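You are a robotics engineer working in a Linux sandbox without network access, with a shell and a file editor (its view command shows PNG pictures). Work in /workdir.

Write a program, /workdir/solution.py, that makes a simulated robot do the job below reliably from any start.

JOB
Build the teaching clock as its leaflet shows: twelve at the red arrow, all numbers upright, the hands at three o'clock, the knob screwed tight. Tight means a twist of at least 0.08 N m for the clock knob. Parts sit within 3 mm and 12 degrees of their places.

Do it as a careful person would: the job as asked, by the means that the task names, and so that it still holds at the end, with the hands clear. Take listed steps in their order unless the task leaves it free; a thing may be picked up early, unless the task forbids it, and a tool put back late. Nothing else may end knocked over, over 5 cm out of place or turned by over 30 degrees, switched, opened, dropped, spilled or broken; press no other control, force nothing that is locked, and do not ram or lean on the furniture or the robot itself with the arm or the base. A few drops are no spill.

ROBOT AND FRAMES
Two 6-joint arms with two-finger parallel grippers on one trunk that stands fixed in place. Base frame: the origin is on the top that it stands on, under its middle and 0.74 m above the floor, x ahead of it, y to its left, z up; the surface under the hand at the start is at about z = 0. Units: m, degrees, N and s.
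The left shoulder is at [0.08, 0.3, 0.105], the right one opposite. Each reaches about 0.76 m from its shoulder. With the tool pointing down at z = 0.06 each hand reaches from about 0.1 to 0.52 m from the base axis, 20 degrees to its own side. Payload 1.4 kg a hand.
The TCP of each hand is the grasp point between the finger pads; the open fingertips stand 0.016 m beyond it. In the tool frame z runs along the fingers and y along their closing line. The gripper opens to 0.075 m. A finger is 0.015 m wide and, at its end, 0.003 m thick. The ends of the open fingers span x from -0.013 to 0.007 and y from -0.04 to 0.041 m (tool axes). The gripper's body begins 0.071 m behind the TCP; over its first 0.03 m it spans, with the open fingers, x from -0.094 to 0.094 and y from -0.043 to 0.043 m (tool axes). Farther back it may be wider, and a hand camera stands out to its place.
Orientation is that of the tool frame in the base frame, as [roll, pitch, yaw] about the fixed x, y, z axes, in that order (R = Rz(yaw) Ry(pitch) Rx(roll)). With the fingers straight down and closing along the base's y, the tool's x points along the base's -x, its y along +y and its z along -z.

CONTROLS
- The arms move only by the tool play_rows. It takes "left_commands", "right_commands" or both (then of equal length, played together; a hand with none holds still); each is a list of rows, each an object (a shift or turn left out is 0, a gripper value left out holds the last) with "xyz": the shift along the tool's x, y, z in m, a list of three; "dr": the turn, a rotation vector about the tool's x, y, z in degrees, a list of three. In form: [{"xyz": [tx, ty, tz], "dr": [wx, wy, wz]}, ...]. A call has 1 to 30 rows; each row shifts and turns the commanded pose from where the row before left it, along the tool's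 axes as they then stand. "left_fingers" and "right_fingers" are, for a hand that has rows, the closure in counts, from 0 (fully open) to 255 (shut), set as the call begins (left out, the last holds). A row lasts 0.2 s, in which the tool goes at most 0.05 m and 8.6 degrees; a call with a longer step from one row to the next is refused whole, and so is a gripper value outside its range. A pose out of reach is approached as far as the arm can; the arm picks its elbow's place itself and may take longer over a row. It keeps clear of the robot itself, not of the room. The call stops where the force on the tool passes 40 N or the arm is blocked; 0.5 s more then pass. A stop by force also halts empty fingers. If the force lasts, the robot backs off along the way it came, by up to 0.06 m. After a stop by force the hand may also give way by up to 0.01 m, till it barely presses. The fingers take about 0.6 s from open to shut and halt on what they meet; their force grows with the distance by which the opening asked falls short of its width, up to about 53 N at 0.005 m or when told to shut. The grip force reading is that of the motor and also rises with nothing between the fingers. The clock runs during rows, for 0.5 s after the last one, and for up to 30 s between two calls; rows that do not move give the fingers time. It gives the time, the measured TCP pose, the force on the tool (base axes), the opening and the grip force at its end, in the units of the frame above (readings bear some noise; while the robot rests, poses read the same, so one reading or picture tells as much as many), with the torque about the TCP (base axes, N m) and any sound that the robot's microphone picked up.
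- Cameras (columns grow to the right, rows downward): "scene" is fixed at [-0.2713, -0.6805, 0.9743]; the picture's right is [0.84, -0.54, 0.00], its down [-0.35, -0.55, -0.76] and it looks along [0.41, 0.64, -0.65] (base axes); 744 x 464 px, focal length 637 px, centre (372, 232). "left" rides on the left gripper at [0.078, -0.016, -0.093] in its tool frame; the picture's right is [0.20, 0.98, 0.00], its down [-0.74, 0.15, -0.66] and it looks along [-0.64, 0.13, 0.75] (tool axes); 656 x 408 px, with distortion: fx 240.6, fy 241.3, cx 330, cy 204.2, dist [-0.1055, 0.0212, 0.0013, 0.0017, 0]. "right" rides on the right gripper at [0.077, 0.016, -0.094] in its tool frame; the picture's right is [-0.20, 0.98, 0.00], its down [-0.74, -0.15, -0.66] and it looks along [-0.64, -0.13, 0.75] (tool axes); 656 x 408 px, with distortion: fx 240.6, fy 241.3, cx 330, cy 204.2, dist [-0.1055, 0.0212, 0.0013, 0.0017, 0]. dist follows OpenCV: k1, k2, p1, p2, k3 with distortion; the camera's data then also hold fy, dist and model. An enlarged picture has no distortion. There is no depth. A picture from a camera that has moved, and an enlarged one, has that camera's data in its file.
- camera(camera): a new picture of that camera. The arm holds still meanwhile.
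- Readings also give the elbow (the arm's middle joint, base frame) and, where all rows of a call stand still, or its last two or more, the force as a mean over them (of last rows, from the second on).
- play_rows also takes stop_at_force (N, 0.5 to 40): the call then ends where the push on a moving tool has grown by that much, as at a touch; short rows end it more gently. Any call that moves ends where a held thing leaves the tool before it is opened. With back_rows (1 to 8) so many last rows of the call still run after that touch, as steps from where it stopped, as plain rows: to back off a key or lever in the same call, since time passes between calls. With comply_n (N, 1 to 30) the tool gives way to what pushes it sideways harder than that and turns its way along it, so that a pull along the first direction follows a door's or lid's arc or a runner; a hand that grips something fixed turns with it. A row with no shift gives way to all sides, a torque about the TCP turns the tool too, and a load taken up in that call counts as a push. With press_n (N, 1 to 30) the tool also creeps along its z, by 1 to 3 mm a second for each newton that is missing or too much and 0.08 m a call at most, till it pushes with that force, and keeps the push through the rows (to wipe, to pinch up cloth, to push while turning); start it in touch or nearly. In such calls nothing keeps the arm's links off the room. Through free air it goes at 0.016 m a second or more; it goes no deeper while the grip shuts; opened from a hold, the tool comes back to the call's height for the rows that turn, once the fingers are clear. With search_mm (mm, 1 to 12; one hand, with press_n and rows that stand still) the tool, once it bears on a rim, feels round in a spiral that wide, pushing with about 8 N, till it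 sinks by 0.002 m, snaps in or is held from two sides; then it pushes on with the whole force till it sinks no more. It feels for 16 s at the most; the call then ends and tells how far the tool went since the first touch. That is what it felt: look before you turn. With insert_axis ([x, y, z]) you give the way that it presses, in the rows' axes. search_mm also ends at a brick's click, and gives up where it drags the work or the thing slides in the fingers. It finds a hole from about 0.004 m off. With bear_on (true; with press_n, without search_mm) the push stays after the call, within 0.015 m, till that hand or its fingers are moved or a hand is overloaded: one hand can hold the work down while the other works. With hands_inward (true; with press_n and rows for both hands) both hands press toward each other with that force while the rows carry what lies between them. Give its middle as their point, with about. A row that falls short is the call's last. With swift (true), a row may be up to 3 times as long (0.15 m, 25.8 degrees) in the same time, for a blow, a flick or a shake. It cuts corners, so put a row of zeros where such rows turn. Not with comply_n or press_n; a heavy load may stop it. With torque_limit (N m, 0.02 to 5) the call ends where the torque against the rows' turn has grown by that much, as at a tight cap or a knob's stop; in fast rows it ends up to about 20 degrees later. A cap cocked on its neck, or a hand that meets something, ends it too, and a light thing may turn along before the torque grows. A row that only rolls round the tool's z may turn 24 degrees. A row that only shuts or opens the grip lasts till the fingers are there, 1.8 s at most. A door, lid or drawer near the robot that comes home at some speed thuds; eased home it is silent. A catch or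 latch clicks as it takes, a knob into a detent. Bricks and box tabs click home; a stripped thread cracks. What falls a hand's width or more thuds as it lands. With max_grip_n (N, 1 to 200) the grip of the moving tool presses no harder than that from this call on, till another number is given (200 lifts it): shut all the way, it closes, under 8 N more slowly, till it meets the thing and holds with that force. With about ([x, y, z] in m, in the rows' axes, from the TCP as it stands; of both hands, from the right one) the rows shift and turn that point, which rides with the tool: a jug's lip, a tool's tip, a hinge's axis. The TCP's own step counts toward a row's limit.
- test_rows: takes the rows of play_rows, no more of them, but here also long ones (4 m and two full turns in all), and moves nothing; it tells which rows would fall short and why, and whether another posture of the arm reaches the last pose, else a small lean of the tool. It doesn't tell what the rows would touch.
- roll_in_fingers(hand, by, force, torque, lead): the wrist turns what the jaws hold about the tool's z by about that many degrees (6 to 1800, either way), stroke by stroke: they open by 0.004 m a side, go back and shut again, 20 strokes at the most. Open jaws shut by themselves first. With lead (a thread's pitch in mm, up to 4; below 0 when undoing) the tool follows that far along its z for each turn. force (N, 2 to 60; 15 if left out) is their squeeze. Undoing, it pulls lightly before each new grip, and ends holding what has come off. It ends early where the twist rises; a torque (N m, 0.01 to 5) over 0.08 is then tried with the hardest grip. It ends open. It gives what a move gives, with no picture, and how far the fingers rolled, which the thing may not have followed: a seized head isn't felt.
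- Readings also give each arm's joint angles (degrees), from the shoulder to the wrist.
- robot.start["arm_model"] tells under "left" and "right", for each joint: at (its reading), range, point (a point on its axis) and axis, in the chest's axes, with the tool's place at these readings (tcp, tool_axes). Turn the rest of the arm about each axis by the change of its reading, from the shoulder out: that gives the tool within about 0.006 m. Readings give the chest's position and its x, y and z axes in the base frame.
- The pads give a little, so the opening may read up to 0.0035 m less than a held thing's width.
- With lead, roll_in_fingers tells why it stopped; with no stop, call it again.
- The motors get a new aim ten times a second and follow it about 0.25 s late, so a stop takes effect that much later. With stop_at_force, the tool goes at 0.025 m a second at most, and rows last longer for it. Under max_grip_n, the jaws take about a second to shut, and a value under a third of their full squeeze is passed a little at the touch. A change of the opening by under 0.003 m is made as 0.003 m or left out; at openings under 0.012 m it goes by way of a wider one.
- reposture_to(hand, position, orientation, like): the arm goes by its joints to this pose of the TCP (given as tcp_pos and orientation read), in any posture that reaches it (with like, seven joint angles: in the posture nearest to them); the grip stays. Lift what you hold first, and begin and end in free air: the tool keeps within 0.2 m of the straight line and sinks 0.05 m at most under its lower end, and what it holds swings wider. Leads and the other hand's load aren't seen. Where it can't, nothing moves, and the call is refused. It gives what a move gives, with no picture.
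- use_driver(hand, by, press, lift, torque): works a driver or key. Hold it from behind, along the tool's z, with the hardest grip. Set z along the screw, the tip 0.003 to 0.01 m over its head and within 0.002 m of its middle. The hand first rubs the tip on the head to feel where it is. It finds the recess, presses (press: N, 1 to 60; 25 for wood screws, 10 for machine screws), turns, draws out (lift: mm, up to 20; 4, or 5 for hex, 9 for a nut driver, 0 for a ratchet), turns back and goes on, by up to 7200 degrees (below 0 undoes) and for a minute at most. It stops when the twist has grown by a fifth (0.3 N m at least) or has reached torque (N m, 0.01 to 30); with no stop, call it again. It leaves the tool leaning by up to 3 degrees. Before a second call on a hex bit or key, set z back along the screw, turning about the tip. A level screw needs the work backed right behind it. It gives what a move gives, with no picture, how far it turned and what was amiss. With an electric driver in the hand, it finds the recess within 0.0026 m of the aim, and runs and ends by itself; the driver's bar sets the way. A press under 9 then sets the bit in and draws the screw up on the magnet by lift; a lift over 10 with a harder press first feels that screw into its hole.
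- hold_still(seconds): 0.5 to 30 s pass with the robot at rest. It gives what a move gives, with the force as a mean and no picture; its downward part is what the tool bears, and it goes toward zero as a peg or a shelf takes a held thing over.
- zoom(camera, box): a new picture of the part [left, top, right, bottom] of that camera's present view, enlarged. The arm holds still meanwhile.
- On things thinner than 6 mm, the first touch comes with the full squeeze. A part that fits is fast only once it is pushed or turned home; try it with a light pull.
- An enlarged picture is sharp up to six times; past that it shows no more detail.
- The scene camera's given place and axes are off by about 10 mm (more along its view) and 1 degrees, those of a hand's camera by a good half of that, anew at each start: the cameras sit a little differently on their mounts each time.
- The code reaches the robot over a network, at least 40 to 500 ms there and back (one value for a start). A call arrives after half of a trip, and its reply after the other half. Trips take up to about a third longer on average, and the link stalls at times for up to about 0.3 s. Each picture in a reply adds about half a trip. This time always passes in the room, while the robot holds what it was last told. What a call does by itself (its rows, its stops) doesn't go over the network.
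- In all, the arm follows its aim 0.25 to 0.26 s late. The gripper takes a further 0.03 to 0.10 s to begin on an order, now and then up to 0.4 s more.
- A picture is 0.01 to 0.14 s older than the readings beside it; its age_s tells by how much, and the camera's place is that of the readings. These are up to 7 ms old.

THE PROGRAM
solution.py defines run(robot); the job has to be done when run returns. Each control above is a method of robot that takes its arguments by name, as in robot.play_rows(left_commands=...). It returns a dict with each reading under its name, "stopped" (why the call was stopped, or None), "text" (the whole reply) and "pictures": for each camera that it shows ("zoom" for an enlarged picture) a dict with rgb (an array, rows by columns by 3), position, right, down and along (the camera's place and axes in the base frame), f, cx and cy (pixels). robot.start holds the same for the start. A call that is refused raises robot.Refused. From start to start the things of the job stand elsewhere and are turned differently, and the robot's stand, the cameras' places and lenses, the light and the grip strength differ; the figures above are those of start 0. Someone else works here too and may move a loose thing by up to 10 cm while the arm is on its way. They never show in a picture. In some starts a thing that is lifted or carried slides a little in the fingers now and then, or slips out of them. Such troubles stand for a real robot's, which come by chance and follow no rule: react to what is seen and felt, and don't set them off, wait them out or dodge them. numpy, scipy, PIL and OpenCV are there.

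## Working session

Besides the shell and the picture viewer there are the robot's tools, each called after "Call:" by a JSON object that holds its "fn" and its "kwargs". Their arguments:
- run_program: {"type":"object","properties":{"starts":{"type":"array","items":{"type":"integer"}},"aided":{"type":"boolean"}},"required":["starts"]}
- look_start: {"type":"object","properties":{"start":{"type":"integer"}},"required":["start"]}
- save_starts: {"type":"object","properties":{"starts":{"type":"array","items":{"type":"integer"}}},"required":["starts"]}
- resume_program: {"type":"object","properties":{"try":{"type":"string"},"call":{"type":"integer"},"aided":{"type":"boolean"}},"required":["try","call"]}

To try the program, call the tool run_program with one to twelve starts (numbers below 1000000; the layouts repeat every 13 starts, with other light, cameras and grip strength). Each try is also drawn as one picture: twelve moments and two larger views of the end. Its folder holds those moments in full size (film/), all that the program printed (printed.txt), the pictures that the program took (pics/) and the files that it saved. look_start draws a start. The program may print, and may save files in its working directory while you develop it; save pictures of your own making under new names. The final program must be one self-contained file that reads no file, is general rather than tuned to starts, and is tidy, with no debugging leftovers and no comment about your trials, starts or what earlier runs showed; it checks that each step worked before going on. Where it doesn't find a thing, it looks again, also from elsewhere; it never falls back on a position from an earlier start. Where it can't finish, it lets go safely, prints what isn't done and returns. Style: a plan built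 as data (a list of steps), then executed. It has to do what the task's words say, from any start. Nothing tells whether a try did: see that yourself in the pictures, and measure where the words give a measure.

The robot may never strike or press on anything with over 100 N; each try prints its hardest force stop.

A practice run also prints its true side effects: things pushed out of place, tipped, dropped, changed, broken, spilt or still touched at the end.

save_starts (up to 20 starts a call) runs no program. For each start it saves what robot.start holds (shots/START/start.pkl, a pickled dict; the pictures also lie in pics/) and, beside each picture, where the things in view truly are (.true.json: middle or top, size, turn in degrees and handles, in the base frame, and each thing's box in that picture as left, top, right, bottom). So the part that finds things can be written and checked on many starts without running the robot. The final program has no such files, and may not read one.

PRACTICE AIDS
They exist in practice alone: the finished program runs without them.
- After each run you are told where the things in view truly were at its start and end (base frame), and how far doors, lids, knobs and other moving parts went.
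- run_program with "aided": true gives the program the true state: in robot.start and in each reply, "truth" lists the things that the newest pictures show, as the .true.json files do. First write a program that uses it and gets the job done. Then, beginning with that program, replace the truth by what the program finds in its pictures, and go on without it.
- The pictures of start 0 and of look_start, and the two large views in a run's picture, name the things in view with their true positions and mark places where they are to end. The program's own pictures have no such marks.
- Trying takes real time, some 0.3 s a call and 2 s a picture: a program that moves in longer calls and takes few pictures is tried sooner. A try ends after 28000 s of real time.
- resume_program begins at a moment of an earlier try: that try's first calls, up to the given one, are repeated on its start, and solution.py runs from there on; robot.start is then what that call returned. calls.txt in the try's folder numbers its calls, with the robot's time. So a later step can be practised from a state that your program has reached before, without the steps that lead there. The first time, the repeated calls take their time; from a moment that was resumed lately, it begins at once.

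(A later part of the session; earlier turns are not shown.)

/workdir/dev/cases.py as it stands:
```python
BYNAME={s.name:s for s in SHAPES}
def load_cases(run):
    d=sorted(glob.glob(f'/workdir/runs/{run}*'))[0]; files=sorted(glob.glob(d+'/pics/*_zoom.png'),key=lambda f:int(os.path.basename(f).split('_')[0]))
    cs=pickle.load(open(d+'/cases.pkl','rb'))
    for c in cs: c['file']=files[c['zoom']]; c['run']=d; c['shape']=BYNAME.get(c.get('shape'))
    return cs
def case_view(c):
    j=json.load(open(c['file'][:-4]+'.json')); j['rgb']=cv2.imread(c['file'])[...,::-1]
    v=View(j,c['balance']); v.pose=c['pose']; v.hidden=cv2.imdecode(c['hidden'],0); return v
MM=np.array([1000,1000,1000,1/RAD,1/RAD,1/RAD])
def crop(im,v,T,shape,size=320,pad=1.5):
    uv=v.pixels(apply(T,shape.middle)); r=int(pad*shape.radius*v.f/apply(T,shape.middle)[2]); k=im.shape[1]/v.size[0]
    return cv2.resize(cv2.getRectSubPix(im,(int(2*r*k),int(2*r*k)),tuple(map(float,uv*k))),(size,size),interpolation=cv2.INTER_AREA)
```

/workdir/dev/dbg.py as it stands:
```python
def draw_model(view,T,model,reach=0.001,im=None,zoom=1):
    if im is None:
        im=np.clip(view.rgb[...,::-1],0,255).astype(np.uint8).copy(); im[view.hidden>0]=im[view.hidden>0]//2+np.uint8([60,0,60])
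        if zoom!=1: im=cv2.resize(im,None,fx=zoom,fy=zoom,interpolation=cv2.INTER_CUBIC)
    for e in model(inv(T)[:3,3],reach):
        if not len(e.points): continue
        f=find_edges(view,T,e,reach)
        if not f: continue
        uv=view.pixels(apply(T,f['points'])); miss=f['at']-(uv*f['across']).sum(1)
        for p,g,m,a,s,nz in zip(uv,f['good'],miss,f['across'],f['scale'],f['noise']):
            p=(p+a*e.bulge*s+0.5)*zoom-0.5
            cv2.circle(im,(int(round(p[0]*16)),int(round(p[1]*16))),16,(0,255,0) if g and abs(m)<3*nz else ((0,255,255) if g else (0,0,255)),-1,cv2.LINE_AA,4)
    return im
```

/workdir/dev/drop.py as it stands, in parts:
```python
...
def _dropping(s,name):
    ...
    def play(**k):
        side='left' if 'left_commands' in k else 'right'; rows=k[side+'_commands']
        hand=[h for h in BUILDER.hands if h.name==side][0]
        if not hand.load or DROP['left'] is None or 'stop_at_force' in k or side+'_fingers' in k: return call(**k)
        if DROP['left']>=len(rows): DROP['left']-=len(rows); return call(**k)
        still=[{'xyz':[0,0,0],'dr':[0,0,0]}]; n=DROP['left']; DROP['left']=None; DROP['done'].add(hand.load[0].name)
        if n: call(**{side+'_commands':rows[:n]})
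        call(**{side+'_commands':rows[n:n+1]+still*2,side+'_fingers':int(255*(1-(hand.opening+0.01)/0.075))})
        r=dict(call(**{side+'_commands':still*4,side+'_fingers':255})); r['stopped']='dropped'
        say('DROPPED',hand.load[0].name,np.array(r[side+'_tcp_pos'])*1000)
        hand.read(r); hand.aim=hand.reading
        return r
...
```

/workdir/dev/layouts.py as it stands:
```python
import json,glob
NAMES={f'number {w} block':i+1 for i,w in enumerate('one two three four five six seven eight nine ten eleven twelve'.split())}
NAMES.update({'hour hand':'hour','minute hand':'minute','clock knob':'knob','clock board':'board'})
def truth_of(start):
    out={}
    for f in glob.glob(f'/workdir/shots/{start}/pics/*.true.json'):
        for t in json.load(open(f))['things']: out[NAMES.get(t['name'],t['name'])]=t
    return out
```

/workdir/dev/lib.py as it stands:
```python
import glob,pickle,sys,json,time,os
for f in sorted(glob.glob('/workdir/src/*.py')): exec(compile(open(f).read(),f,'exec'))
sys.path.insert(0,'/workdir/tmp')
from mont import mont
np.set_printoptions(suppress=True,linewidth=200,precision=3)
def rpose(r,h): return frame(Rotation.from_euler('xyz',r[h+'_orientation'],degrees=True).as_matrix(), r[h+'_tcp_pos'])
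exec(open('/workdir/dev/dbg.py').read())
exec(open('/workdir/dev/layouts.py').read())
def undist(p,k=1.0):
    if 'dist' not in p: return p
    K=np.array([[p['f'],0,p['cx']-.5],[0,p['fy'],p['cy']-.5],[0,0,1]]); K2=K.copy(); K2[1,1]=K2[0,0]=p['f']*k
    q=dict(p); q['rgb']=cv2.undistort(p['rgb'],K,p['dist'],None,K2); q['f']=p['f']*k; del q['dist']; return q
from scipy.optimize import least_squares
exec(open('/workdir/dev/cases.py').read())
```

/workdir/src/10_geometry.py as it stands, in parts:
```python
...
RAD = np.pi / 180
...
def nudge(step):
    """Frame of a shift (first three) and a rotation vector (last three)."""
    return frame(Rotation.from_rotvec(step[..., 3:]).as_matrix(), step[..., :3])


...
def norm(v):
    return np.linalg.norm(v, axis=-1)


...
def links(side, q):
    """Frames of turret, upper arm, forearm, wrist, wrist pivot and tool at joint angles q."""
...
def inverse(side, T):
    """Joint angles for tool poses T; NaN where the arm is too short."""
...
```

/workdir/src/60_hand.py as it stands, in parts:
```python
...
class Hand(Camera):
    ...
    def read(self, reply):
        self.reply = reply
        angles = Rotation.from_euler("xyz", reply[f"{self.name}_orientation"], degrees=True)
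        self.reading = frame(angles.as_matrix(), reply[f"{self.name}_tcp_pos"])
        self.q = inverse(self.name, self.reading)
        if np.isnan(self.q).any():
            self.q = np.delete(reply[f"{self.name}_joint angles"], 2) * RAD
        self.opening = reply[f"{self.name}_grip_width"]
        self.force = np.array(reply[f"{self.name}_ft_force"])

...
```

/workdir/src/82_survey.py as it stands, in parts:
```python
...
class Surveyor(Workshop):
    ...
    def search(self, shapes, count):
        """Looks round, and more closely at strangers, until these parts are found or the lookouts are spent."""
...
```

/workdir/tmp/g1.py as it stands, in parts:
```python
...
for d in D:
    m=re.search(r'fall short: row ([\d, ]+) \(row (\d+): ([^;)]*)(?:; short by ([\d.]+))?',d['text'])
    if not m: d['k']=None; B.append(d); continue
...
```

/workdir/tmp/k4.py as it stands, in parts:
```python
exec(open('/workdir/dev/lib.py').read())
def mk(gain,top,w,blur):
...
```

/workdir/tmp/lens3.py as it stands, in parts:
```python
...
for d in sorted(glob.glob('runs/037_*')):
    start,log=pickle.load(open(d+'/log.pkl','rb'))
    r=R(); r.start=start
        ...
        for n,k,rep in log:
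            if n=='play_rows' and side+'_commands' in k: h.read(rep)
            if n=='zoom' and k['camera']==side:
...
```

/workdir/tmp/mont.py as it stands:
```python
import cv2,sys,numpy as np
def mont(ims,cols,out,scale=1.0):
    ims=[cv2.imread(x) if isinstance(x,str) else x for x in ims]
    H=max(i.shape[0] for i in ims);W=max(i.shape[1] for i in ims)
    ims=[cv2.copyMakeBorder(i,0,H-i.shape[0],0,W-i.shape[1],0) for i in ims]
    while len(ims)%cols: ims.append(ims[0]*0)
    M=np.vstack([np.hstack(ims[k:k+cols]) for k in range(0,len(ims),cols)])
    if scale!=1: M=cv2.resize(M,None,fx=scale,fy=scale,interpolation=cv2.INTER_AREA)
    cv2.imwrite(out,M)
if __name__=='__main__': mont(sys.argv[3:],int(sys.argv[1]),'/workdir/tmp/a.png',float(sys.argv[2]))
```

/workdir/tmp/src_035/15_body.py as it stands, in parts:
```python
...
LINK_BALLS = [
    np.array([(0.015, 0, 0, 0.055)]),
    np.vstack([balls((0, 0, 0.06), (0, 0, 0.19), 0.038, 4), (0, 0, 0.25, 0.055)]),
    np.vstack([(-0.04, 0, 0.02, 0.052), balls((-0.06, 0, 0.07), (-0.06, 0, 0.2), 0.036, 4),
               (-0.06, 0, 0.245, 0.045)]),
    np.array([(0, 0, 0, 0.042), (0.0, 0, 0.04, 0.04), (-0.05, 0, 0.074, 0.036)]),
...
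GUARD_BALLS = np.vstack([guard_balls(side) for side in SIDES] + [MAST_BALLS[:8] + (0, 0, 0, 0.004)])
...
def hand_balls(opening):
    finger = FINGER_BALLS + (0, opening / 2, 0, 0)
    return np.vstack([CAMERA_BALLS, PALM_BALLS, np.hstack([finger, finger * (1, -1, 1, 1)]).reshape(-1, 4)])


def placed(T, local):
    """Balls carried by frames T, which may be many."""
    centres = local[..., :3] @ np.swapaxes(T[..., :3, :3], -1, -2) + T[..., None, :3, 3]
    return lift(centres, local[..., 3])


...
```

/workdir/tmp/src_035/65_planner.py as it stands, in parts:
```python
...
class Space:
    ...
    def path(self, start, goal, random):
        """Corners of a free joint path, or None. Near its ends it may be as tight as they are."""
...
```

```bash
cd /workdir && for d in runs/03[578]_*; do echo -n "$d: "; grep -E "see_seated minute|STEP screw|STEP set" $d/trace.txt | sed -E 's/.*see_seated minute hand \[(.*)\]/\1/; s/.*STEP (screw|set).*/\1/' | awk '{printf "%s | ", (NF==6? $6" ("$1","$2","$3",t"$4")":$0)}'; echo; done; awk -F'[][]' '$2>=278 && $2<=296' runs/038_start58/trace.txt | cut -c1-260
```

```text
runs/035_start28: set | set | -5.2 (0.1,0.3,0.,t-8.1) | screw | set | -19.2 (-0.3,0.5,-0.,t0.1) | [501] see_seated minute hand None | -0.4 (-0.1,0.5,0.,t-0.2) | 
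runs/035_start30: set | set | 0.3 (-0.2,0.2,2.2,t-7.8) | screw | set | [840] see_seated minute hand None | -6.2 (-0.,-0.4,-0.1,t-0.4) | [871] see_seated minute hand None | -0.9 (0.3,0.8,-0.1,t-4.5) | 
runs/035_start31: set | set | 
runs/035_start32: set | set | -0.1 (-0.2,0.4,0.3,t-7.1) | screw | set | -6.4 (-0.,0.5,0.3,t-2.1) | -3.3 (0.3,0.1,-0.,t0.1) | 
runs/037_start52: set | set | -1.6 (0.,-0.4,-0.1,t-2.4) | screw | set | -7.2 (-0.,1.2,0.4,t-5.4) | -2.4 (0.1,-0.2,-0.,t-0.6) | 
runs/037_start53: set | set | 0.2 (-0.1,0.4,0.3,t-7.4) | screw | set | -6. (-0.1,0.1,0.,t0.6) | 
runs/037_start55: set | set | -0.7 (-0.2,0.5,0.2,t-7.5) | screw | set | -7. (0.2,0.5,-0.2,t-1.2) | -1.9 (0.1,-0.,-0.,t0.4) | 
runs/037_start57: set | set | -1.3 (-0.1,0.2,0.4,t-7.3) | screw | set | -10. (0.1,0.6,0.1,t-2.6) | -1.9 (0.4,0.8,0.,t-3.4) | 
runs/037_start59: set | set | -0.3 (-0.4,0.2,0.3,t-7.1) | screw | set | -5.4 (-0.1,-0.,-0.,t0.1) | 
runs/037_start61: set | set | 1.1 (0.1,0.3,0.3,t-7.5) | screw | set | -3.7 (-0.3,-0.3,-0.1,t-2.1) | 
runs/038_start54: set | set | -0.7 (0.,0.6,-0.4,t-7.1) | screw | set | -7.8 (-0.2,0.8,0.2,t-2.3) | 1.6 (-0.2,0.7,0.2,t-3.1) | 
runs/038_start56: set | set | 0. (-0.1,-0.3,1.6,t-10.2) | screw | set | -5.7 (0.2,-0.,-0.,t-7.9) | 
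runs/038_start58: set | set | 0.4 (-0.,0.3,0.6,t-7.8) | screw | set | -4. (0.1,0.8,0.2,t-3.) | 
runs/038_start59: set | set | -0.2 (0.3,0.6,-0.2,t-7.5) | screw | set | -6.6 (-0.2,-0.1,-0.,t0.3) | -1.9 (0.1,0.1,0.1,t0.8) | 
runs/038_start60: set | set | -2.1 (-0.2,0.5,0.2,t-7.3) | screw | set | -7.8 (0.,0.4,0.3,t-2.4) | -2.3 (-0.,0.3,0.2,t-2.) | 
runs/038_start62: set | set | -0.1 (0.2,0.3,0.3,t-7.2) | screw | set | -7. (-0.2,0.2,-0.1,t-0.8) | -3.8 (-0.,-0.2,-0.2,t-0.1) | 
runs/038_start63: set | set | 0.6 (-0.1,0.4,0.6,t-7.6) | screw | set | -5.4 (-0.2,-0.,-0.,t0.) | 
runs/038_start64: set | set | -0.8 (-0.1,0.4,0.3,t-7.2) | screw | set | -8.6 (0.,1.,0.4,t-2.3) | -4. (0.3,0.3,0.3,t-1.9) | 
[278] see_load sup 0.88 held [  6.5   0.1  28.9  43.9   0.2 174.1] open 35.3
[278] see_board left sup 0.86 108 surprise 5.94 board [352.9 382.  -84.3]
[278] sight_seat [-0.8 -0.  -0.7 -0.2  0.2  0.3] F [0.6 0.  0.6]
[280] glide left miss [ 1.4 -0.5 -1.6] [-0.  0.  0.] F [-0.9  0.6 -1.2]
[281] see_board left sup 0.95 115 surprise 5.97 board [352.8 381.9 -84.4]
[281] see_seated block 9 [ 0.2  0.1 -1.2 -0.1 -0.2  0.1]
[281] STEP put the block 10 in its place clock 339.6 cpu 27.55
[281] PICK block 10 left width 31.18 cost 0.21
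[282] TEXT left hand would fall short: row 29, 30 (row 29: the arm would meet the robot's body; short by 0.009 m and 2.0 degrees; no clear posture reaches the last pose from here; it does with the tool turned by [-6.0, 14.0, -2.0] degrees about the base axes)
[282] TROUBLE the left arm does not get there: no free way
[282] PICK block 10 left width 31.18 cost 0.0
[283] TEXT left hand would fall short: row 29, 30 (row 29: the arm would meet the robot's body; short by 0.012 m and 1.0 degrees; no clear posture reaches the last pose from here; it does with the tool turned by [-6.0, 14.0, 1.0] degrees about the base axes)
[283] TROUBLE the left arm does not get there: no free way
[283] PICK block 10 left width 31.18 cost 0.21
[285] STOPPED stopped in row 23 (left hand): the arm was blocked (arm near the robot's body); the commanded pose is now the measured one
[285] follow left 3 q [  2. -27. 141.  72. 102. -55.] miss [6.9 1.9 8.3]
[285] TROUBLE the left arm does not get there: stopped in row 23 (left hand): the arm was blocked (arm near the robot's body); the commanded pose is now the measured one
[285] PICK block 10 left width 31.18 cost 0.21
[286] TEXT left hand would fall short: row 15, 16, 17, 18, 19, 20, 21, 22, 23, 24, 25, 26, 27, 28, 29, 30 (row 15: the arm would meet the robot's body; short by 0.005 m and 7.0 degrees; no clear posture reaches the last pose from here; it does with the tool tu
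[286] TROUBLE the left arm does not get there: no free way
[286] PICK block 10 left width 31.18 cost 0.83
[287] TEXT left hand would fall short: row 25, 26, 27, 28, 29, 30 (row 25: the arm would meet the robot's body; short by 0.004 m and 2.0 degrees; no clear posture reaches the last pose from here; it does with the tool turned by [-6.0, 13.0, -5.0] degrees about
[287] TROUBLE the left arm does not get there: no free way
[287] PICK block 10 left width 31.18 cost 0.83
[288] TEXT left hand would fall short: row 30 (row 30: the arm would meet the robot's body; short by 0.006 m and 0.0 degrees; no clear posture reaches the last pose from here; it does with the tool turned by [-14.0, 1.0, 6.0] degrees about the base axes)
[288] TROUBLE the left arm does not get there: no free way
[289] TEXT stops so far: 1
[289] follow left 2 q [ 13. -14. 125.  80. 111. -77.] miss [-2.4  0.8 -1.1]
[290] look left
[291] note block 10 n o   t r u t h
[291] PUSH block 10 left None 3.19 [ 70.7 -70.7   0. ] 0.0 [-46. -18. 144.  69.  78. -85.]
[292] TEXT stops so far: 1
[294] TEXT stops so far: 1
[294] follow left 2 q [-45. -20. 137.  78.  78. -83.] miss [ 2.5 -0.5  1.5]
[295] note block 10 n o   t r u t h
[295] recognise blue [26.7  7.1] ('minute hand', 1.82, 0.95)
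[295] note minute hand n o   t r u t h
[296] TEXT stops so far: 1
[296] glide left miss [0.4 0.5 0.5] [0.1 0.2 0.3] F [ 0.3 -0.1  1. ]
```

```bash
cd /workdir && for d in runs/038_start54 runs/038_start63; do sed -n '/STEP screw/,$p' $d/trace.txt | grep -E "orbit|STOPPED|see_seated|plan_strokes|see_board" | cut -c1-130 | sed 's/sup.*surprise//' ; echo; done
```

```text
[408] plan_strokes left 0.0 -270.0 -430.0
[410] see_board left  1.14 board [372.  128.5 -41.8]
[414] orbit -160.0 {'torque_limit': 0.1} [0.02, 0.12, 0.07]
[416] orbit 159.7 {} [0.02, -0.05, -0.06]
[417] see_board left  0.31 board [371.8 128.3 -41.9]
[421] orbit -160.0 {'torque_limit': 0.1} [-0.03, -0.13, 0.07]
[423] orbit 159.42 {} [0.02, 0.01, 0.0]
[424] see_board left  2.69 board [372.  128.4 -41.8]
[428] orbit -160.0 {'torque_limit': 0.1} [0.04, 0.1, 0.09]
[430] orbit 159.4 {} [0.02, -0.01, -0.07]
[431] see_board left  0.18 board [372.1 128.5 -41.8]
[435] orbit -160.0 {'torque_limit': 0.1} [0.05, 0.01, 0.09]
[437] orbit 159.48 {} [0.02, 0.06, -0.05]
[438] see_board left  0.2 board [372.1 128.4 -41.8]
[442] orbit -160.0 {'torque_limit': 0.1} [0.02, 0.1, 0.06]
[444] orbit 159.54 {} [0.03, -0.02, -0.05]
[445] see_board left  0.34 board [372.3 128.4 -41.8]
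[449] orbit -160.0 {'torque_limit': 0.1} [0.02, -0.02, 0.04]
[451] orbit 159.24 {} [0.02, 0.02, -0.03]
[452] see_board left  0.38 board [372.3 128.5 -41.8]
[456] STOPPED stopped in row 24 (left hand): the torque grew by the amount asked; the commanded pose is now the measured one
[456] orbit -160.0 {'torque_limit': 0.1} [-0.01, 0.12, -0.06]
[458] see_board left  0.94 board [371.7 127.8 -42. ]
[461] STOPPED stopped in row 6 (left hand): the torque grew by the amount asked; the commanded pose is now the measured one
[461] orbit -43.78 {'torque_limit': 0.15} [-0.03, 0.02, 0.0]
[463] orbit 123.52 {} [-0.06, 0.0, -0.07]
[464] see_board left  0.44 board [372.2 128.1 -41.9]
[467] STOPPED stopped in row 3 (left hand): the torque grew by the amount asked; the commanded pose is now the measured one
[467] orbit -45.0 {'torque_limit': 0.15} [0.0, -0.03, -0.04]
[469] see_board left  0.61 board [372.1 127.7 -42.5]
[472] STOPPED stopped in row 3 (left hand): the torque grew by the amount asked; the commanded pose is now the measured one
[472] orbit -45.0 {'torque_limit': 0.15} [0.03, 0.04, -0.03]
[475] see_board left  0.53 board [372.1 127.7 -42.6]
[475] see_seated knob [-0.  -0.   0.7  0.1 -0.1  0. ]
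[477] see_board left  2.38 board [372.  127.7 -42.6]
[477] see_seated hour hand [ 0.1  0.9  0.4 -6.3  0.1  0.3]
[477] see_seated minute hand [-0.2  0.8  0.2 -2.3  0.1 -7.8]
[479] see_board left  2.41 board [372.  128.  -42.6]
[482] orbit 7.81 {} [-0.02, 0.07, -0.06]
[484] plan_strokes left 0.0 -270.0 -430.0
[486] see_board left  0.32 board [372.5 128.6 -42.5]
[489] STOPPED stopped in row 2 (left hand): the torque grew by the amount asked; the commanded pose is now the measured one
[489] orbit -160.0 {'torque_limit': 0.1} [0.01, 0.03, -0.06]
[491] see_board left  0.12 board [372.4 128.4 -42.6]
[494] STOPPED stopped in row 3 (left hand): the torque grew by the amount asked; the commanded pose is now the measured one
[494] orbit -45.0 {'torque_limit': 0.15} [0.02, -0.02, -0.04]
[496] see_board left  0.08 board [372.3 128.3 -42.6]
[499] STOPPED stopped in row 3 (left hand): the torque grew by the amount asked; the commanded pose is now the measured one
[499] orbit -45.0 {'torque_limit': 0.15} [0.07, 0.02, -0.02]
[502] see_board left  0.1 board [372.3 128.3 -42.6]
[502] see_seated knob [-0.  -0.   0.7  0.1 -0.1 -0. ]
[504] see_board left  1.7 board [372.3 128.1 -42.7]
[504] see_seated hour hand [0.1 0.4 0.1 0.4 0.  2.6]
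[504] see_seated minute hand [-0.2  0.7  0.2 -3.1 -0.1  1.6]

[425] plan_strokes left 0.0 -215.0 -375.0
[427] see_board left  0.95 board [295.6 163.3 -96.4]
[431] orbit -160.0 {'torque_limit': 0.1} [0.05, 0.05, 0.07]
[433] orbit 159.53 {} [-0.07, 0.06, -0.05]
[434] see_board left  0.7 board [295.8 163.6 -96.4]
[438] orbit -160.0 {'torque_limit': 0.1} [0.0, 0.08, 0.07]
[440] orbit 159.33 {} [-0.02, 0.04, -0.04]
[441] see_board left  0.32 board [295.9 163.3 -96.4]
[445] orbit -160.0 {'torque_limit': 0.1} [-0.01, 0.08, 0.03]
[447] orbit 159.44 {} [0.05, -0.02, -0.05]
[448] see_board left  0.13 board [295.9 163.4 -96.4]
[452] orbit -160.0 {'torque_limit': 0.1} [-0.11, -0.04, 0.02]
[454] orbit 159.01 {} [0.01, 0.05, -0.04]
[455] see_board left  0.26 board [295.9 163.6 -96.4]
[459] orbit -160.0 {'torque_limit': 0.1} [0.05, -0.01, 0.04]
[461] orbit 159.41 {} [0.01, -0.01, 0.0]
[462] see_board left  0.19 board [295.9 163.4 -96.4]
[466] orbit -160.0 {'torque_limit': 0.1} [0.14, 0.06, 0.1]
[468] orbit 159.65 {} [0.05, 0.02, 0.03]
[469] see_board left  0.33 board [296.  163.6 -96.4]
[472] STOPPED stopped in row 26 (left hand): the torque grew by the amount asked; the commanded pose is now the measured one
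[472] orbit -160.0 {'torque_limit': 0.1} [0.01, 0.04, -0.12]
[474] orbit 131.01 {} [-0.04, -0.02, 0.0]
[475] see_board left  0.32 board [295.9 163.2 -96.5]
[478] STOPPED stopped in row 14 (left hand): the torque grew by the amount asked; the commanded pose is now the measured one
[478] orbit -45.0 {'torque_limit': 0.15} [-0.03, 0.0, -0.13]
[480] see_board left  1.07 board [295.4 162.4 -96.7]
[483] STOPPED stopped in row 3 (left hand): the torque grew by the amount asked; the commanded pose is now the measured one
[483] orbit -45.0 {'torque_limit': 0.15} [-0.01, -0.01, -0.02]
[485] see_board left  0.13 board [295.4 162.4 -96.7]
[488] STOPPED stopped in row 3 (left hand): the torque grew by the amount asked; the commanded pose is now the measured one
[488] orbit -45.0 {'torque_limit': 0.15} [-0.02, 0.0, -0.02]
[490] see_board left  0.09 board [295.5 162.3 -96.7]
[493] STOPPED stopped in row 3 (left hand): the torque grew by the amount asked; the commanded pose is now the measured one
[493] orbit -45.0 {'torque_limit': 0.15} [-0.08, -0.01, -0.01]
[496] see_board left  0.49 board [295.3 162.3 -96.7]
[496] see_seated knob [ 0.  0. -0. -0. -0. -0.]
[498] see_board left  1.92 board [295.5 162.5 -96.6]
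[498] see_seated hour hand [-0.3  0.7  0.1 -3.7 -0.  -0.2]
[498] see_seated minute hand [-0.2 -0.  -0.   0.  -0.  -5.4]
```

```bash
cd /workdir && cat src/15_body.py; sed -n 80,160p src/10_geometry.py; cat dev/guard.py; ls -la tmp/guard.pkl tmp/selfcol.pkl; grep -h -B1 -A1 -E "blocked|holds it back|does not get to" runs/03[3-8]_*/trace.txt | cut -c1-170 | head -60
```

```text
# ---------------------------------------------------------------------------
# The robot's body as balls: x, y, z and radius
# ---------------------------------------------------------------------------

def balls(start, end, radius, count):
    return lift(np.linspace(start, end, count), radius)


LINK_BALLS = [
    np.array([(0.015, 0, 0, 0.055)]),
    np.vstack([balls((0, 0, 0.06), (0, 0, 0.19), 0.038, 4), (0, 0, 0.25, 0.055)]),
    np.vstack([(-0.04, 0, 0.02, 0.052), balls((-0.06, 0, 0.07), (-0.06, 0, 0.2), 0.036, 4),
               (-0.06, 0, 0.245, 0.045)]),
    np.array([(0, 0, 0, 0.042), (0.0, 0, 0.04, 0.04), (-0.05, 0, 0.074, 0.036)]),
    np.array([(0, 0, 0, 0.042), (0, 0, 0.045, 0.04)]),
]
CAMERA_BALLS = np.vstack([balls((0.025, 0, -0.108), (0.055, 0, -0.108), 0.012, 2),
                          balls((0.081, -0.016, -0.101), (0.081, 0.016, -0.101), 0.016, 2)])
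PALM_BALLS = np.vstack([(-0.044, 0, -0.1, 0.03), balls((-0.074, -0.028, -0.08), (-0.074, 0.028, -0.08), 0.018, 3),
                        balls((-0.011, -0.028, -0.085), (-0.011, 0.028, -0.085), 0.016, 3)])
FINGER_BALLS = np.array([
    (-0.084, 0.018, -0.064, 0.013), (-0.058, 0.008, -0.052, 0.012), (-0.031, 0.003, -0.055, 0.015),
    (-0.005, 0.012, -0.053, 0.016), (-0.039, 0.006, -0.03, 0.009), (-0.024, 0.002, -0.03, 0.01),
    (-0.004, 0.008, -0.03, 0.011), (-0.02, 0.002, -0.011, 0.007), (-0.003, 0.003, -0.013, 0.008),
    (-0.013, 0.002, -0.001, 0.005), (-0.002, 0.002, -0.001, 0.005), (0.0, 0.002, 0.007, 0.004),
    (-0.011, 0.002, 0.007, 0.0035), (-0.006, 0.0012, 0.0135, 0.0035), (0.0, 0.0012, 0.0135, 0.0035),
])
HAND_BULK = len(CAMERA_BALLS) + len(PALM_BALLS) + 2 * 4  # so many balls come before the slender ends of the fingers
MAST_BALLS = np.vstack([(0, 0, 0.01, 0.046), (0, 0, 0.055, 0.04),
                        balls((0, 0, 0.08), (-0.16, 0, 0.54), 0.024, 16),
                        balls((-0.16, 0, 0.54), (-0.16, 0, 0.66), 0.03, 4),
                        balls((-0.12, -0.025, 0.66), (-0.12, 0.025, 0.66), 0.045, 2)])


def foot_balls(side):
    x, y, _ = mount_of(side)
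    return np.vstack([(x, y, 0.03, 0.05), balls((x, y - 0.075, -0.02), (x, y + 0.075, -0.02), 0.042, 5)])


def guard_balls(side):
    """The room that the robot, going by its readings, keeps free round a foot."""
    x, y, _ = mount_of(side)
    return np.vstack([(x, y, 0.03, 0.05), balls((x + 0.003, y - 0.068, 0.04), (x + 0.003, y + 0.068, 0.04), 0.043, 7)])


GUARD_BALLS = np.vstack([guard_balls(side) for side in SIDES] + [MAST_BALLS[:8] + (0, 0, 0, 0.004)])
FEET_BALLS = np.vstack([foot_balls(side) for side in SIDES] + [MAST_BALLS[:1]])


def hand_balls(opening):
    finger = FINGER_BALLS + (0, opening / 2, 0, 0)
    return np.vstack([CAMERA_BALLS, PALM_BALLS, np.hstack([finger, finger * (1, -1, 1, 1)]).reshape(-1, 4)])


def placed(T, local):
    """Balls carried by frames T, which may be many."""
    centres = local[..., :3] @ np.swapaxes(T[..., :3, :3], -1, -2) + T[..., None, :3, 3]
    return lift(centres, local[..., 3])


def gaps(these, those):
    """For each of these balls, the distance to the nearest of those."""
    square = (these[..., :3] ** 2).sum(-1)[..., None] + (those[..., :3] ** 2).sum(-1)[..., None, :] \
        - 2 * these[..., :3] @ np.swapaxes(those[..., :3], -1, -2)
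    return (np.sqrt(np.maximum(square, 0)) - those[..., None, :, 3]).min(-1) - these[..., 3]


def lift(xy, z):
    xy = np.asarray(xy, float)
    return np.concatenate([xy, np.broadcast_to(z, xy.shape[:-1])[..., None]], -1)


def norm(v):
    return np.linalg.norm(v, axis=-1)


def unit(v):
    return v / np.maximum(norm(v), 1e-12)[..., None]


def tool_pose(point, yaw, lean=0.0):
    """Fingers down at point, the camera looking along yaw; lean tips them that way."""
    R = turn(2, yaw) @ turn(1, np.pi - np.asarray(lean))
    return frame(R, point)


# ---------------------------------------------------------------------------
# Arm kinematics
# ---------------------------------------------------------------------------

SIDES = {"left": 1, "right": -1}
JOINT_RANGE = RAD * np.array([[-148, 173], [-88, 118], [2, 175], [-88, 88], [2, 178], [-118, 118]])
MOUNT = np.array([0.06, 0.3, 0.105])
SHOULDER, UPPER_ARM, FOREARM, ELBOW_CRANK, WRIST = 0.02, 0.264, 0.245, 0.06, 0.074
TCP_OFFSET = np.array([0.044, 0.0, 0.1663])


def mount_of(side):
    return MOUNT * (1, SIDES[side], 1)


def links(side, q):
    """Frames of turret, upper arm, forearm, wrist, wrist pivot and tool at joint angles q."""
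    s, q = SIDES[side], np.asarray(q)
    turret = frame(turn(2, -s * q[..., 0]), mount_of(side))
    upper = turret @ frame(turn(1, q[..., 1]), (SHOULDER, 0, 0))
    fore = upper @ frame(turn(1, q[..., 2]), (0, 0, UPPER_ARM))
    wrist = fore @ frame(turn(1, q[..., 3]), (-ELBOW_CRANK, 0, FOREARM))
    pivot = wrist @ frame(turn(0, -s * (q[..., 4] - np.pi / 2)), (0, 0, WRIST))
    tool = pivot @ frame(turn(2, -s * q[..., 5])) @ frame(p=TCP_OFFSET)
    return turret, upper, fore, wrist, pivot, tool


def forward(side, q):
    return links(side, q)[-1]


def inverse(side, T):
    """Joint angles for tool poses T; NaN where the arm is too short."""
    s, R = SIDES[side], T[..., :3, :3]
    pivot = T[..., :3, 3] - R @ TCP_OFFSET - mount_of(side)
    azimuth = np.arctan2(pivot[..., 1], pivot[..., 0])
    local = turn(2, -azimuth) @ R
    pitch = np.arctan2(local[..., 0, 2], local[..., 2, 2]) % (2 * np.pi)
    swing = -np.arcsin(np.clip(local[..., 1, 2], -1, 1))
    rest = turn(0, -swing) @ turn(1, -pitch) @ local
    roll = np.arctan2(rest[..., 1, 0], rest[..., 0, 0])
    out = np.hypot(pivot[..., 0], pivot[..., 1]) - SHOULDER - WRIST * np.sin(pitch)
    up = pivot[..., 2] - WRIST * np.cos(pitch)
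    fore = np.hypot(FOREARM, ELBOW_CRANK)
    cosine = (out ** 2 + up ** 2 - UPPER_ARM ** 2 - fore ** 2) / (2 * UPPER_ARM * fore)
    bend = np.arccos(np.where(abs(cosine) <= 1, cosine, np.nan))
    shoulder = np.arctan2(out, up) - np.arctan2(fore * np.sin(bend), UPPER_ARM + fore * cosine)
    elbow = bend + np.arctan2(ELBOW_CRANK, FOREARM)
    return np.stack([-s * azimuth, shoulder, elbow, pitch - shoulder - elbow,
                     np.pi / 2 - s * swing, -s * roll], -1)


def joint_margin(q):
    """Distance to the nearest joint stop; negative when out of range or reach."""
    margin = np.minimum(q - JOINT_RANGE[:, 0], JOINT_RANGE[:, 1] - q).min(-1)
    return np.nan_to_num(margin, nan=-1.0)
import pickle,re
def run(robot):
    b=Builder(robot); b.wake(); rnd=np.random.default_rng(5); out=[]
    for side,target,count in (('right','left',330),('left','left',330),('left','mast',170),('right','mast',170)):
        hand=b.hands[side=='right']; other=b.other(hand)
        b.park(other)
        b.travel(hand,RAD*np.array([30,-5,95,70,90,0]))
        centre=mount_of('left')[:2] if target=='left' else np.zeros(2)
        for opening in (0.045,0.0):
            hand.wait(4,opening=opening); n=0
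            while n<count//2:
                a=rnd.uniform(-2.2,2.2); d=heading(a)
                T0=tool_pose(np.zeros(3),rnd.uniform(-np.pi,np.pi),rnd.choice(LEANS))
                if opening==0 and rnd.random()<0.6: T0=tool_pose(np.zeros(3),rnd.uniform(-np.pi,np.pi),rnd.uniform(0,55*RAD))@frame(turn(2,rnd.uniform(-np.pi,np.pi)))
                T0=shifted(T0,dz=rnd.uniform(0.002,0.014)-apply(T0,TIP_CORNERS)[:,2].min())
                radii=np.arange(0.22,0.03,-0.003)
                Ts=np.array([shifted(T0,*(centre+r*d)) for r in radii]); q=hand.solve(Ts)
                arm,grip,tool=hand.body(np.nan_to_num(q))
                obst=np.vstack([foot_balls('left'),MAST_BALLS[:8],other.body(other.q)[0]])
                gap=gaps(np.concatenate([grip,arm[:,6:]],1),obst).min(1)
                if target=='left' and side=='left': gap=np.minimum(gap,gaps(grip,arm[:,:6]).min(1))
                if not (gap<0).any(): continue
                last=min(np.argmax(gap<0)+2,len(radii)); first=last-20
                if first<0 or not usable(q[first:last]).all() or abs(np.diff(q[first:last],axis=0)).max()>0.2: continue
                up=hand.solve(shifted(Ts[first],dz=0.05))
                if not usable(up): continue
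                mid=RAD*np.array([0,-5,95,70,90,0]); mid[[0,5]]=(up[[0,5]]*(0.8,1))
                path=np.vstack([between(hand.q,mid,3)[1:],between(mid,up,6)[1:]])
                poses=np.concatenate([[hand.aim],forward(side,path),forward(side,q[first:last])])
                try: text=robot.test_rows(**{side+'_commands':rows_between(poses)})['text']
                except robot.Refused as e: text='refused '+str(e)
                out.append(dict(side=side,target=target,opening=hand.opening,q=q[first:last],other=other.q,text=text,lead=len(path))); n+=1
        hand.parked=False
    pickle.dump(out,open('guard.pkl','wb'))
-rw-r--r-- 1 agent agent 1090540 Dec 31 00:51 tmp/guard.pkl
-rw-r--r-- 1 agent agent   94313 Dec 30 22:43 tmp/selfcol.pkl
[162] follow left 2 q [-46. -22.  70.  85.  83.  -2.] miss [ -1.2 -22.3 -12.9]
[162] TROUBLE the left arm does not get there: something holds it back
[162] PICK block 4 right width 24.0 cost 0.0
--
[164] follow left 2 q [12. 11. 60. 79. 91. -2.] miss [ 9.8 20.3 -3.1]
[164] TROUBLE the left arm does not get there: something holds it back
[164] PICK block 4 right width 24.0 cost 0.0
--
[426] follow left 2 q [ 73.  34.  78.  69.  80. 101.] miss [ 8.2  6.5 -9.2]
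[426] TROUBLE the left arm does not get there: something holds it back
[428] glide left miss [ 3.4  3.9 -8.1] [ 0.6 -0.   0.5] F [-2.3  3.8 -1.7]
--
[657] follow left 2 q [-44. -22.  69.  81.  84.  -2.] miss [  8.9 -17.   -0.4]
[657] TROUBLE the left arm does not get there: something holds it back
[658] follow left 3 q [12. 11. 59. 81. 90.  0.] miss [ 5.9 19.7 -1.1]
[659] follow left 2 q [13. 11. 59. 80. 91.  0.] miss [ 6.2 15.2 -2.2]
[659] TROUBLE the left arm does not get there: something holds it back
[660] follow left 3 q [-31. -21.  69.  80.  92.   1.] miss [-1.7  8.   1.5]
--
[320] follow right 2 q [35. 40. 56. 82. 68. 65.] miss [-7.4 16.1  4.1]
[320] TROUBLE the right arm does not get there: something holds it back
[321] TEXT hardest press of base, trunk or arm so far: 37 N
--
[322] follow right 2 q [  65.   28.   68.   82.   94. -107.] miss [-6.   9.5  0.9]
[322] TROUBLE the right arm does not get there: something holds it back
[322] STEP put the block 4 in its place clock 540.9 cpu 59.04
--
[283] PICK block 10 left width 31.18 cost 0.21
[285] STOPPED stopped in row 23 (left hand): the arm was blocked (arm near the robot's body); the commanded pose is now the measured one
[285] follow left 3 q [  2. -27. 141.  72. 102. -55.] miss [6.9 1.9 8.3]
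[285] TROUBLE the left arm does not get there: stopped in row 23 (left hand): the arm was blocked (arm near the robot's body); the commanded pose is now the measured one
[285] PICK block 10 left width 31.18 cost 0.21
--
[226] glide left miss [1.6 3.9 4.4] [ 0.7  0.6 -1.5] F [2.1 0.9 2.3]
[226] TROUBLE the left hand does not get to its goal
[228] glide left miss [ 1.2 -0.2 -0.9] [-0.4 -0.7  0.7] F [-0.8 -0.6 -1.6]
```

```bash
cd /workdir && cat > tmp/g5.py <<'EOF'
exec(open('/workdir/dev/lib.py').read())
import re
data=[]
for d in sorted(glob.glob('runs/03[3-8]_*')):
    if not os.path.exists(d+'/log.pkl'): continue
    start,log=pickle.load(open(d+'/log.pkl','rb')); last=start
    for i,(n,k,r) in enumerate(log):
        if n=='play_rows': last=r
        if n=='test_rows':
            side='left' if 'left_commands' in k else 'right'; T=rpose(last,side); P=[]
            for row in k[side+'_commands']:
                T=T@nudge(np.concatenate([row['xyz'],np.multiply(row['dr'],RAD)])); P.append(T)
            q=inverse(side,np.array(P)); m=re.search(r'fall short: row ([\d, ]+)',r['text'])
            bad=[int(x)-1 for x in m.group(1).replace(',',' ').split()] if m else []
            if m and 'body' not in r['text']: print('other',d,i+1,r['text'][:200]); continue
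            sh=re.search(r'short by ([\d.]+) m and ([\d.]+)',r['text'])
            data.append(dict(run=d[5:],n=i+1,side=side,q=q,bad=bad,opening=last[side+'_grip_width'],short=sh and sh.groups()))
pickle.dump(data,open('tmp/g5.pkl','wb'))
def parts(side,q,opening):
    F=links(side,q); arm=np.concatenate([placed(T,l) for T,l in zip(F,LINK_BALLS)],-2); grip=placed(F[-1],hand_balls(opening))
    D=lambda a,b:(norm(a[:,None,:3]-b[None,:,:3])-a[:,None,3]-b[None,:,3])
    out=[]
    for a,b in ((grip,GUARD_BALLS),(grip,arm[:9]),(arm[12:],np.vstack([GUARD_BALLS,arm[:5]]))):
        M=D(a,b); i,j=np.unravel_index(M.argmin(),M.shape); out.append((round(M.min()*1e3),int(i),int(j)))
    return out
print(len(data),sum(bool(x['bad']) for x in data))
for x in data:
    if x['bad']:
        k=x['bad'][0]; print(x['run'],x['n'],x['side'],k,x['short'],np.round(x['q'][k]/RAD),round(x['opening']*1e3),parts(x['side'],x['q'][k],x['opening']))
EOF
python tmp/g5.py
```

```text
145 16
035_start32 249 left 29 ('0.003', '0.0') [-14.   1. 136.  65.  98. -19.] 42 [(43, 40, 6), (8, 2, 1), (82, 4, 24)]
036_start39 738 left 27 ('0.012', '0.0') [ 69.  10. 117.  58.  71.  64.] 57 [(14, 2, 20), (149, 17, 0), (95, 4, 17)]
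037_start52 232 left 24 ('0.003', '0.0') [ 26. -20. 144.  62.  94. -31.] 63 [(25, 24, 2), (1, 2, 0), (50, 4, 24)]
037_start52 235 left 24 ('0.003', '0.0') [ 31. -10. 139.  66.  98. -26.] 70 [(25, 24, 2), (9, 2, 1), (65, 4, 24)]
037_start57 227 left 29 ('0.01', '0.0') [-86.  -7. 136.  62.  95. -18.] 33 [(11, 28, 7), (4, 2, 0), (80, 4, 7)]
037_start59 371 left 26 ('0.007', '0.0') [  8. -30. 146.  71.  78.  64.] 37 [(6, 39, 1), (-4, 17, 0), (23, 4, 24)]
037_start59 372 left 27 ('0.007', '0.0') [ -2. -22. 147.  70.  71.  52.] 37 [(8, 39, 1), (-2, 17, 0), (24, 4, 24)]
038_start58 65 left 25 ('0.006', '1.0') [ -3. -20. 138.  72.  86.  34.] 75 [(20, 39, 0), (-3, 17, 0), (59, 4, 24)]
038_start58 282 left 28 ('0.009', '2.0') [-24. -36. 146.  71.  82. -90.] 42 [(20, 24, 6), (-4, 18, 0), (25, 4, 24)]
038_start58 283 left 28 ('0.012', '1.0') [ -9. -34. 147.  69.  92. -75.] 42 [(21, 24, 6), (-3, 18, 0), (24, 4, 24)]
038_start58 286 left 14 ('0.005', '7.0') [-21. -25. 132.  76. 102.   1.] 61 [(45, 39, 7), (-4, 2, 1), (82, 4, 24)]
038_start58 287 left 24 ('0.004', '2.0') [ -37.  -32.  141.   78.   75. -103.] 61 [(14, 34, 6), (-8, 18, 0), (39, 4, 24)]
038_start58 288 left 29 ('0.006', '0.0') [-14.  -0. 136.  66.  98. -19.] 61 [(37, 40, 0), (6, 2, 1), (79, 4, 24)]
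038_start59 229 left 28 ('0.004', '0.0') [  8.   1. 133.  70.  88.  -2.] 56 [(46, 40, 2), (0, 2, 1), (88, 4, 24)]
038_start60 209 left 26 ('0.004', '0.0') [ 82.  14. 108.  55.  89.  24.] 50 [(7, 24, 17), (128, 3, 1), (65, 4, 19)]
038_start60 210 left 23 ('0.004', '0.0') [78. 31. 88. 76. 82. 19.] 50 [(11, 40, 16), (112, 3, 4), (87, 4, 17)]
```

```bash
cd /workdir && cat > tmp/g6.py <<'EOF'
exec(open('/workdir/dev/lib.py').read())
data=pickle.load(open('tmp/g5.pkl','rb'))
def parts(side,q,opening):
    F=links(side,q); arm=np.concatenate([placed(T,l) for T,l in zip(F,LINK_BALLS)],-2); grip=placed(F[-1],hand_balls(opening))
    D=lambda a,b:(norm(a[:,None,:3]-b[None,:,:3])-a[:,None,3]-b[None,:,3])
    out=[]
    for a,b in ((grip,GUARD_BALLS),(grip,arm[:9])):
        M=D(a,b); i,j=np.unravel_index(M.argmin(),M.shape); out.append((round(M.min()*1e3),int(i),int(j)))
    return out
for x in data:
    ks=[k for k in range(30) if not x['bad'] or k<x['bad'][0]]
    ps=[parts(x['side'],x['q'][k],x['opening']) for k in ks if np.isfinite(x['q'][k]).all()]
    a=min(p[0] for p in ps); b=min(p[1] for p in ps)
    if a[0]<12 or b[0]<14: print(x['run'],x['n'],x['side'],'bad' if x['bad'] else 'ok',a,b)
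for run,n in (('038_start58',285),('038_start59',226),('038_start60',206)):
    start,log=pickle.load(open(f'runs/{run}/log.pkl','rb')); r=log[n-1][2]; q=inverse('left',rpose(r,'left')); print(run,np.round(q/RAD),r['left_grip_width'],parts('left',q,r['left_grip_width']),r['left_ft_force'])
EOF
python tmp/g6.py; awk -F'[][]' '$2>=218 && $2<=240' runs/038_start59/trace.txt | cut -c1-160; python - <<'EOF'
import pickle
d=pickle.load(open('/workdir/tmp/selfcol.pkl','rb')); print(type(d),len(d)); print(d[0] if isinstance(d,list) else d.keys())
EOF
```

```text
033_start0 214 left ok (48, 40, 1) (6, 3, 1)
033_start0 222 left ok (6, 39, 2) (4, 3, 0)
033_start0 231 left ok (44, 18, 1) (8, 2, 0)
033_start0 235 left ok (19, 24, 2) (0, 2, 0)
033_start3 189 left ok (25, 40, 1) (12, 3, 0)
034_start22 130 right ok (7, 14, 1) (115, 2, 5)
035_start30 111 right ok (60, 40, 8) (7, 2, 0)
035_start31 247 left ok (4, 40, 7) (16, 2, 1)
035_start31 366 left ok (7, 2, 7) (53, 2, 0)
035_start32 66 left ok (18, 39, 0) (5, 23, 0)
035_start32 249 left bad (40, 40, 6) (10, 2, 1)
035_start32 250 left ok (24, 39, 7) (0, 3, 1)
036_start39 675 right ok (10, 35, 1) (102, 2, 8)
036_start39 734 left ok (5, 12, 17) (24, 2, 1)
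036_start39 1396 left ok (12, 39, 1) (8, 3, 0)
036_start39 1400 left ok (9, 39, 1) (2, 3, 0)
036_start39 1479 left ok (5, 18, 17) (53, 17, 0)
037_start52 228 left ok (37, 18, 2) (-1, 2, 0)
037_start52 232 left bad (27, 24, 2) (3, 2, 0)
037_start52 235 left bad (25, 40, 3) (9, 24, 0)
037_start52 236 left ok (28, 39, 0) (0, 3, 0)
037_start53 105 left ok (11, 40, 1) (4, 3, 1)
037_start53 341 left ok (7, 23, 7) (36, 3, 0)
037_start55 362 left ok (5, 23, 7) (5, 3, 0)
037_start57 227 left bad (10, 40, 7) (11, 2, 1)
037_start57 228 left ok (10, 40, 7) (17, 2, 1)
037_start59 371 left bad (7, 39, 1) (-3, 17, 0)
037_start59 372 left bad (8, 39, 1) (-3, 17, 0)
037_start59 373 left ok (14, 40, 1) (-5, 3, 1)
037_start59 419 left ok (32, 24, 3) (4, 2, 1)
037_start59 427 left ok (26, 40, 0) (4, 24, 0)
037_start61 286 right ok (10, 37, 16) (90, 3, 0)
038_start54 134 right ok (10, 23, 15) (25, 17, 0)
038_start54 372 left ok (10, 3, 20) (100, 3, 5)
038_start56 105 right ok (59, 39, 15) (10, 3, 0)
038_start56 441 right ok (10, 3, 19) (104, 3, 5)
038_start58 65 left bad (26, 39, 0) (2, 17, 0)
038_start58 66 left ok (16, 39, 0) (3, 23, 0)
038_start58 282 left bad (24, 34, 6) (-2, 18, 0)
038_start58 283 left bad (24, 34, 6) (-3, 18, 0)
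038_start58 284 left ok (17, 24, 6) (-2, 18, 0)
038_start58 286 left bad (43, 40, 7) (0, 2, 1)
038_start58 287 left bad (16, 40, 6) (-4, 18, 0)
038_start58 288 left bad (24, 40, 6) (-5, 18, 0)
038_start58 300 left ok (48, 40, 6) (13, 8, 0)
038_start59 185 left ok (15, 40, 1) (-4, 3, 1)
038_start59 218 left ok (37, 40, 0) (13, 2, 1)
038_start59 229 left bad (42, 40, 3) (1, 2, 1)
038_start59 230 left ok (37, 39, 0) (-3, 3, 1)
038_start60 90 right ok (11, 11, 17) (13, 2, 1)
038_start60 209 left bad (8, 24, 17) (110, 3, 3)
038_start62 342 right ok (44, 2, 15) (10, 2, 1)
038_start62 386 right ok (24, 2, 15) (9, 2, 0)
038_start64 89 left ok (23, 18, 1) (12, 2, 0)
038_start64 197 left ok (11, 17, 17) (94, 11, 0)
038_start58 [  2. -27. 141.  72. 102. -55.] 0.0612 [(25, 40, 6), (-5, 18, 0)] [-0.5, 0.3, -0.8]
038_start59 [ 30.  -2. 137.  68.  97. -26.] 0.0496 [(29, 40, 0), (13, 2, 1)] [2.1, 0.9, 2.3]
038_start60 [79. 21. 96. 69. 85. 20.] 0.0432 [(18, 34, 17), (118, 3, 3)] [0.1, 1.7, 0.9]
[219] follow left 3 q [ 29.  -6. 132.  76.  96. -25.] miss [-0.9 -3.  -1.9]
[221] note block 7 n o   t r u t h
[222] glide left miss [ 0.6 -0.3 -0. ] [-0.2  0.2 -0.2] F [-1.4  0.6  1.3]
[223] note block 7 n o   t r u t h
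[224] glide left miss [1.6 3.8 4.6] [ 0.7  0.4 -1.5] F [ 3.6 -0.7  3.8]
[225] glide left miss [1.6 3.9 4.4] [ 0.7  0.6 -1.5] F [1.7 0.  3.4]
[226] glide left miss [1.6 3.9 4.4] [ 0.7  0.6 -1.5] F [2.1 0.9 2.3]
[226] TROUBLE the left hand does not get to its goal
[228] glide left miss [ 1.2 -0.2 -0.9] [-0.4 -0.7  0.7] F [-0.8 -0.6 -1.6]
[228] PICK block 7 left width 33.0 cost 0.83
[229] TEXT left hand would fall short: row 29, 30 (row 29: the arm would meet the robot's body; short by 0.004 m and 0.0 degrees; no clear posture reaches the l
[229] TROUBLE the left arm does not get there: no free way
[229] PICK block 7 left width 33.0 cost 0.83
[231] follow left 3 q [ -5.  -4. 131.  76.  82.  13.] miss [-0.6 -1.5  0.6]
[233] note block 7 n o   t r u t h
[234] glide left miss [-0.4 -1.5  0.3] [-0.2 -0.3  0.4] F [-1.1  1.1  1. ]
[235] note block 7 n o   t r u t h
[236] glide left miss [-0.2 -1.4  1. ] [-0.2 -0.3  0.2] F [ 0.6 -0.4  2.7]
[238] see_load sup 0.88 held [ -10.5    0.1   28.    18.5  -14.3 -103.2] open 31.5
[239] glide left miss [ 0.9  0.5 -2.3] [-0.2 -0.3  0.7] F [-0.2 -0.5 -2. ]
[240] follow left 3 q [-12. -19. 136.  60.  69. 109.] miss [-1.   0.1 -0.2]
<class 'tuple'> 2Traceback (most recent call last):
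  File "<stdin>", line 2, in <module>
AttributeError: 'tuple' object has no attribute 'keys'
```

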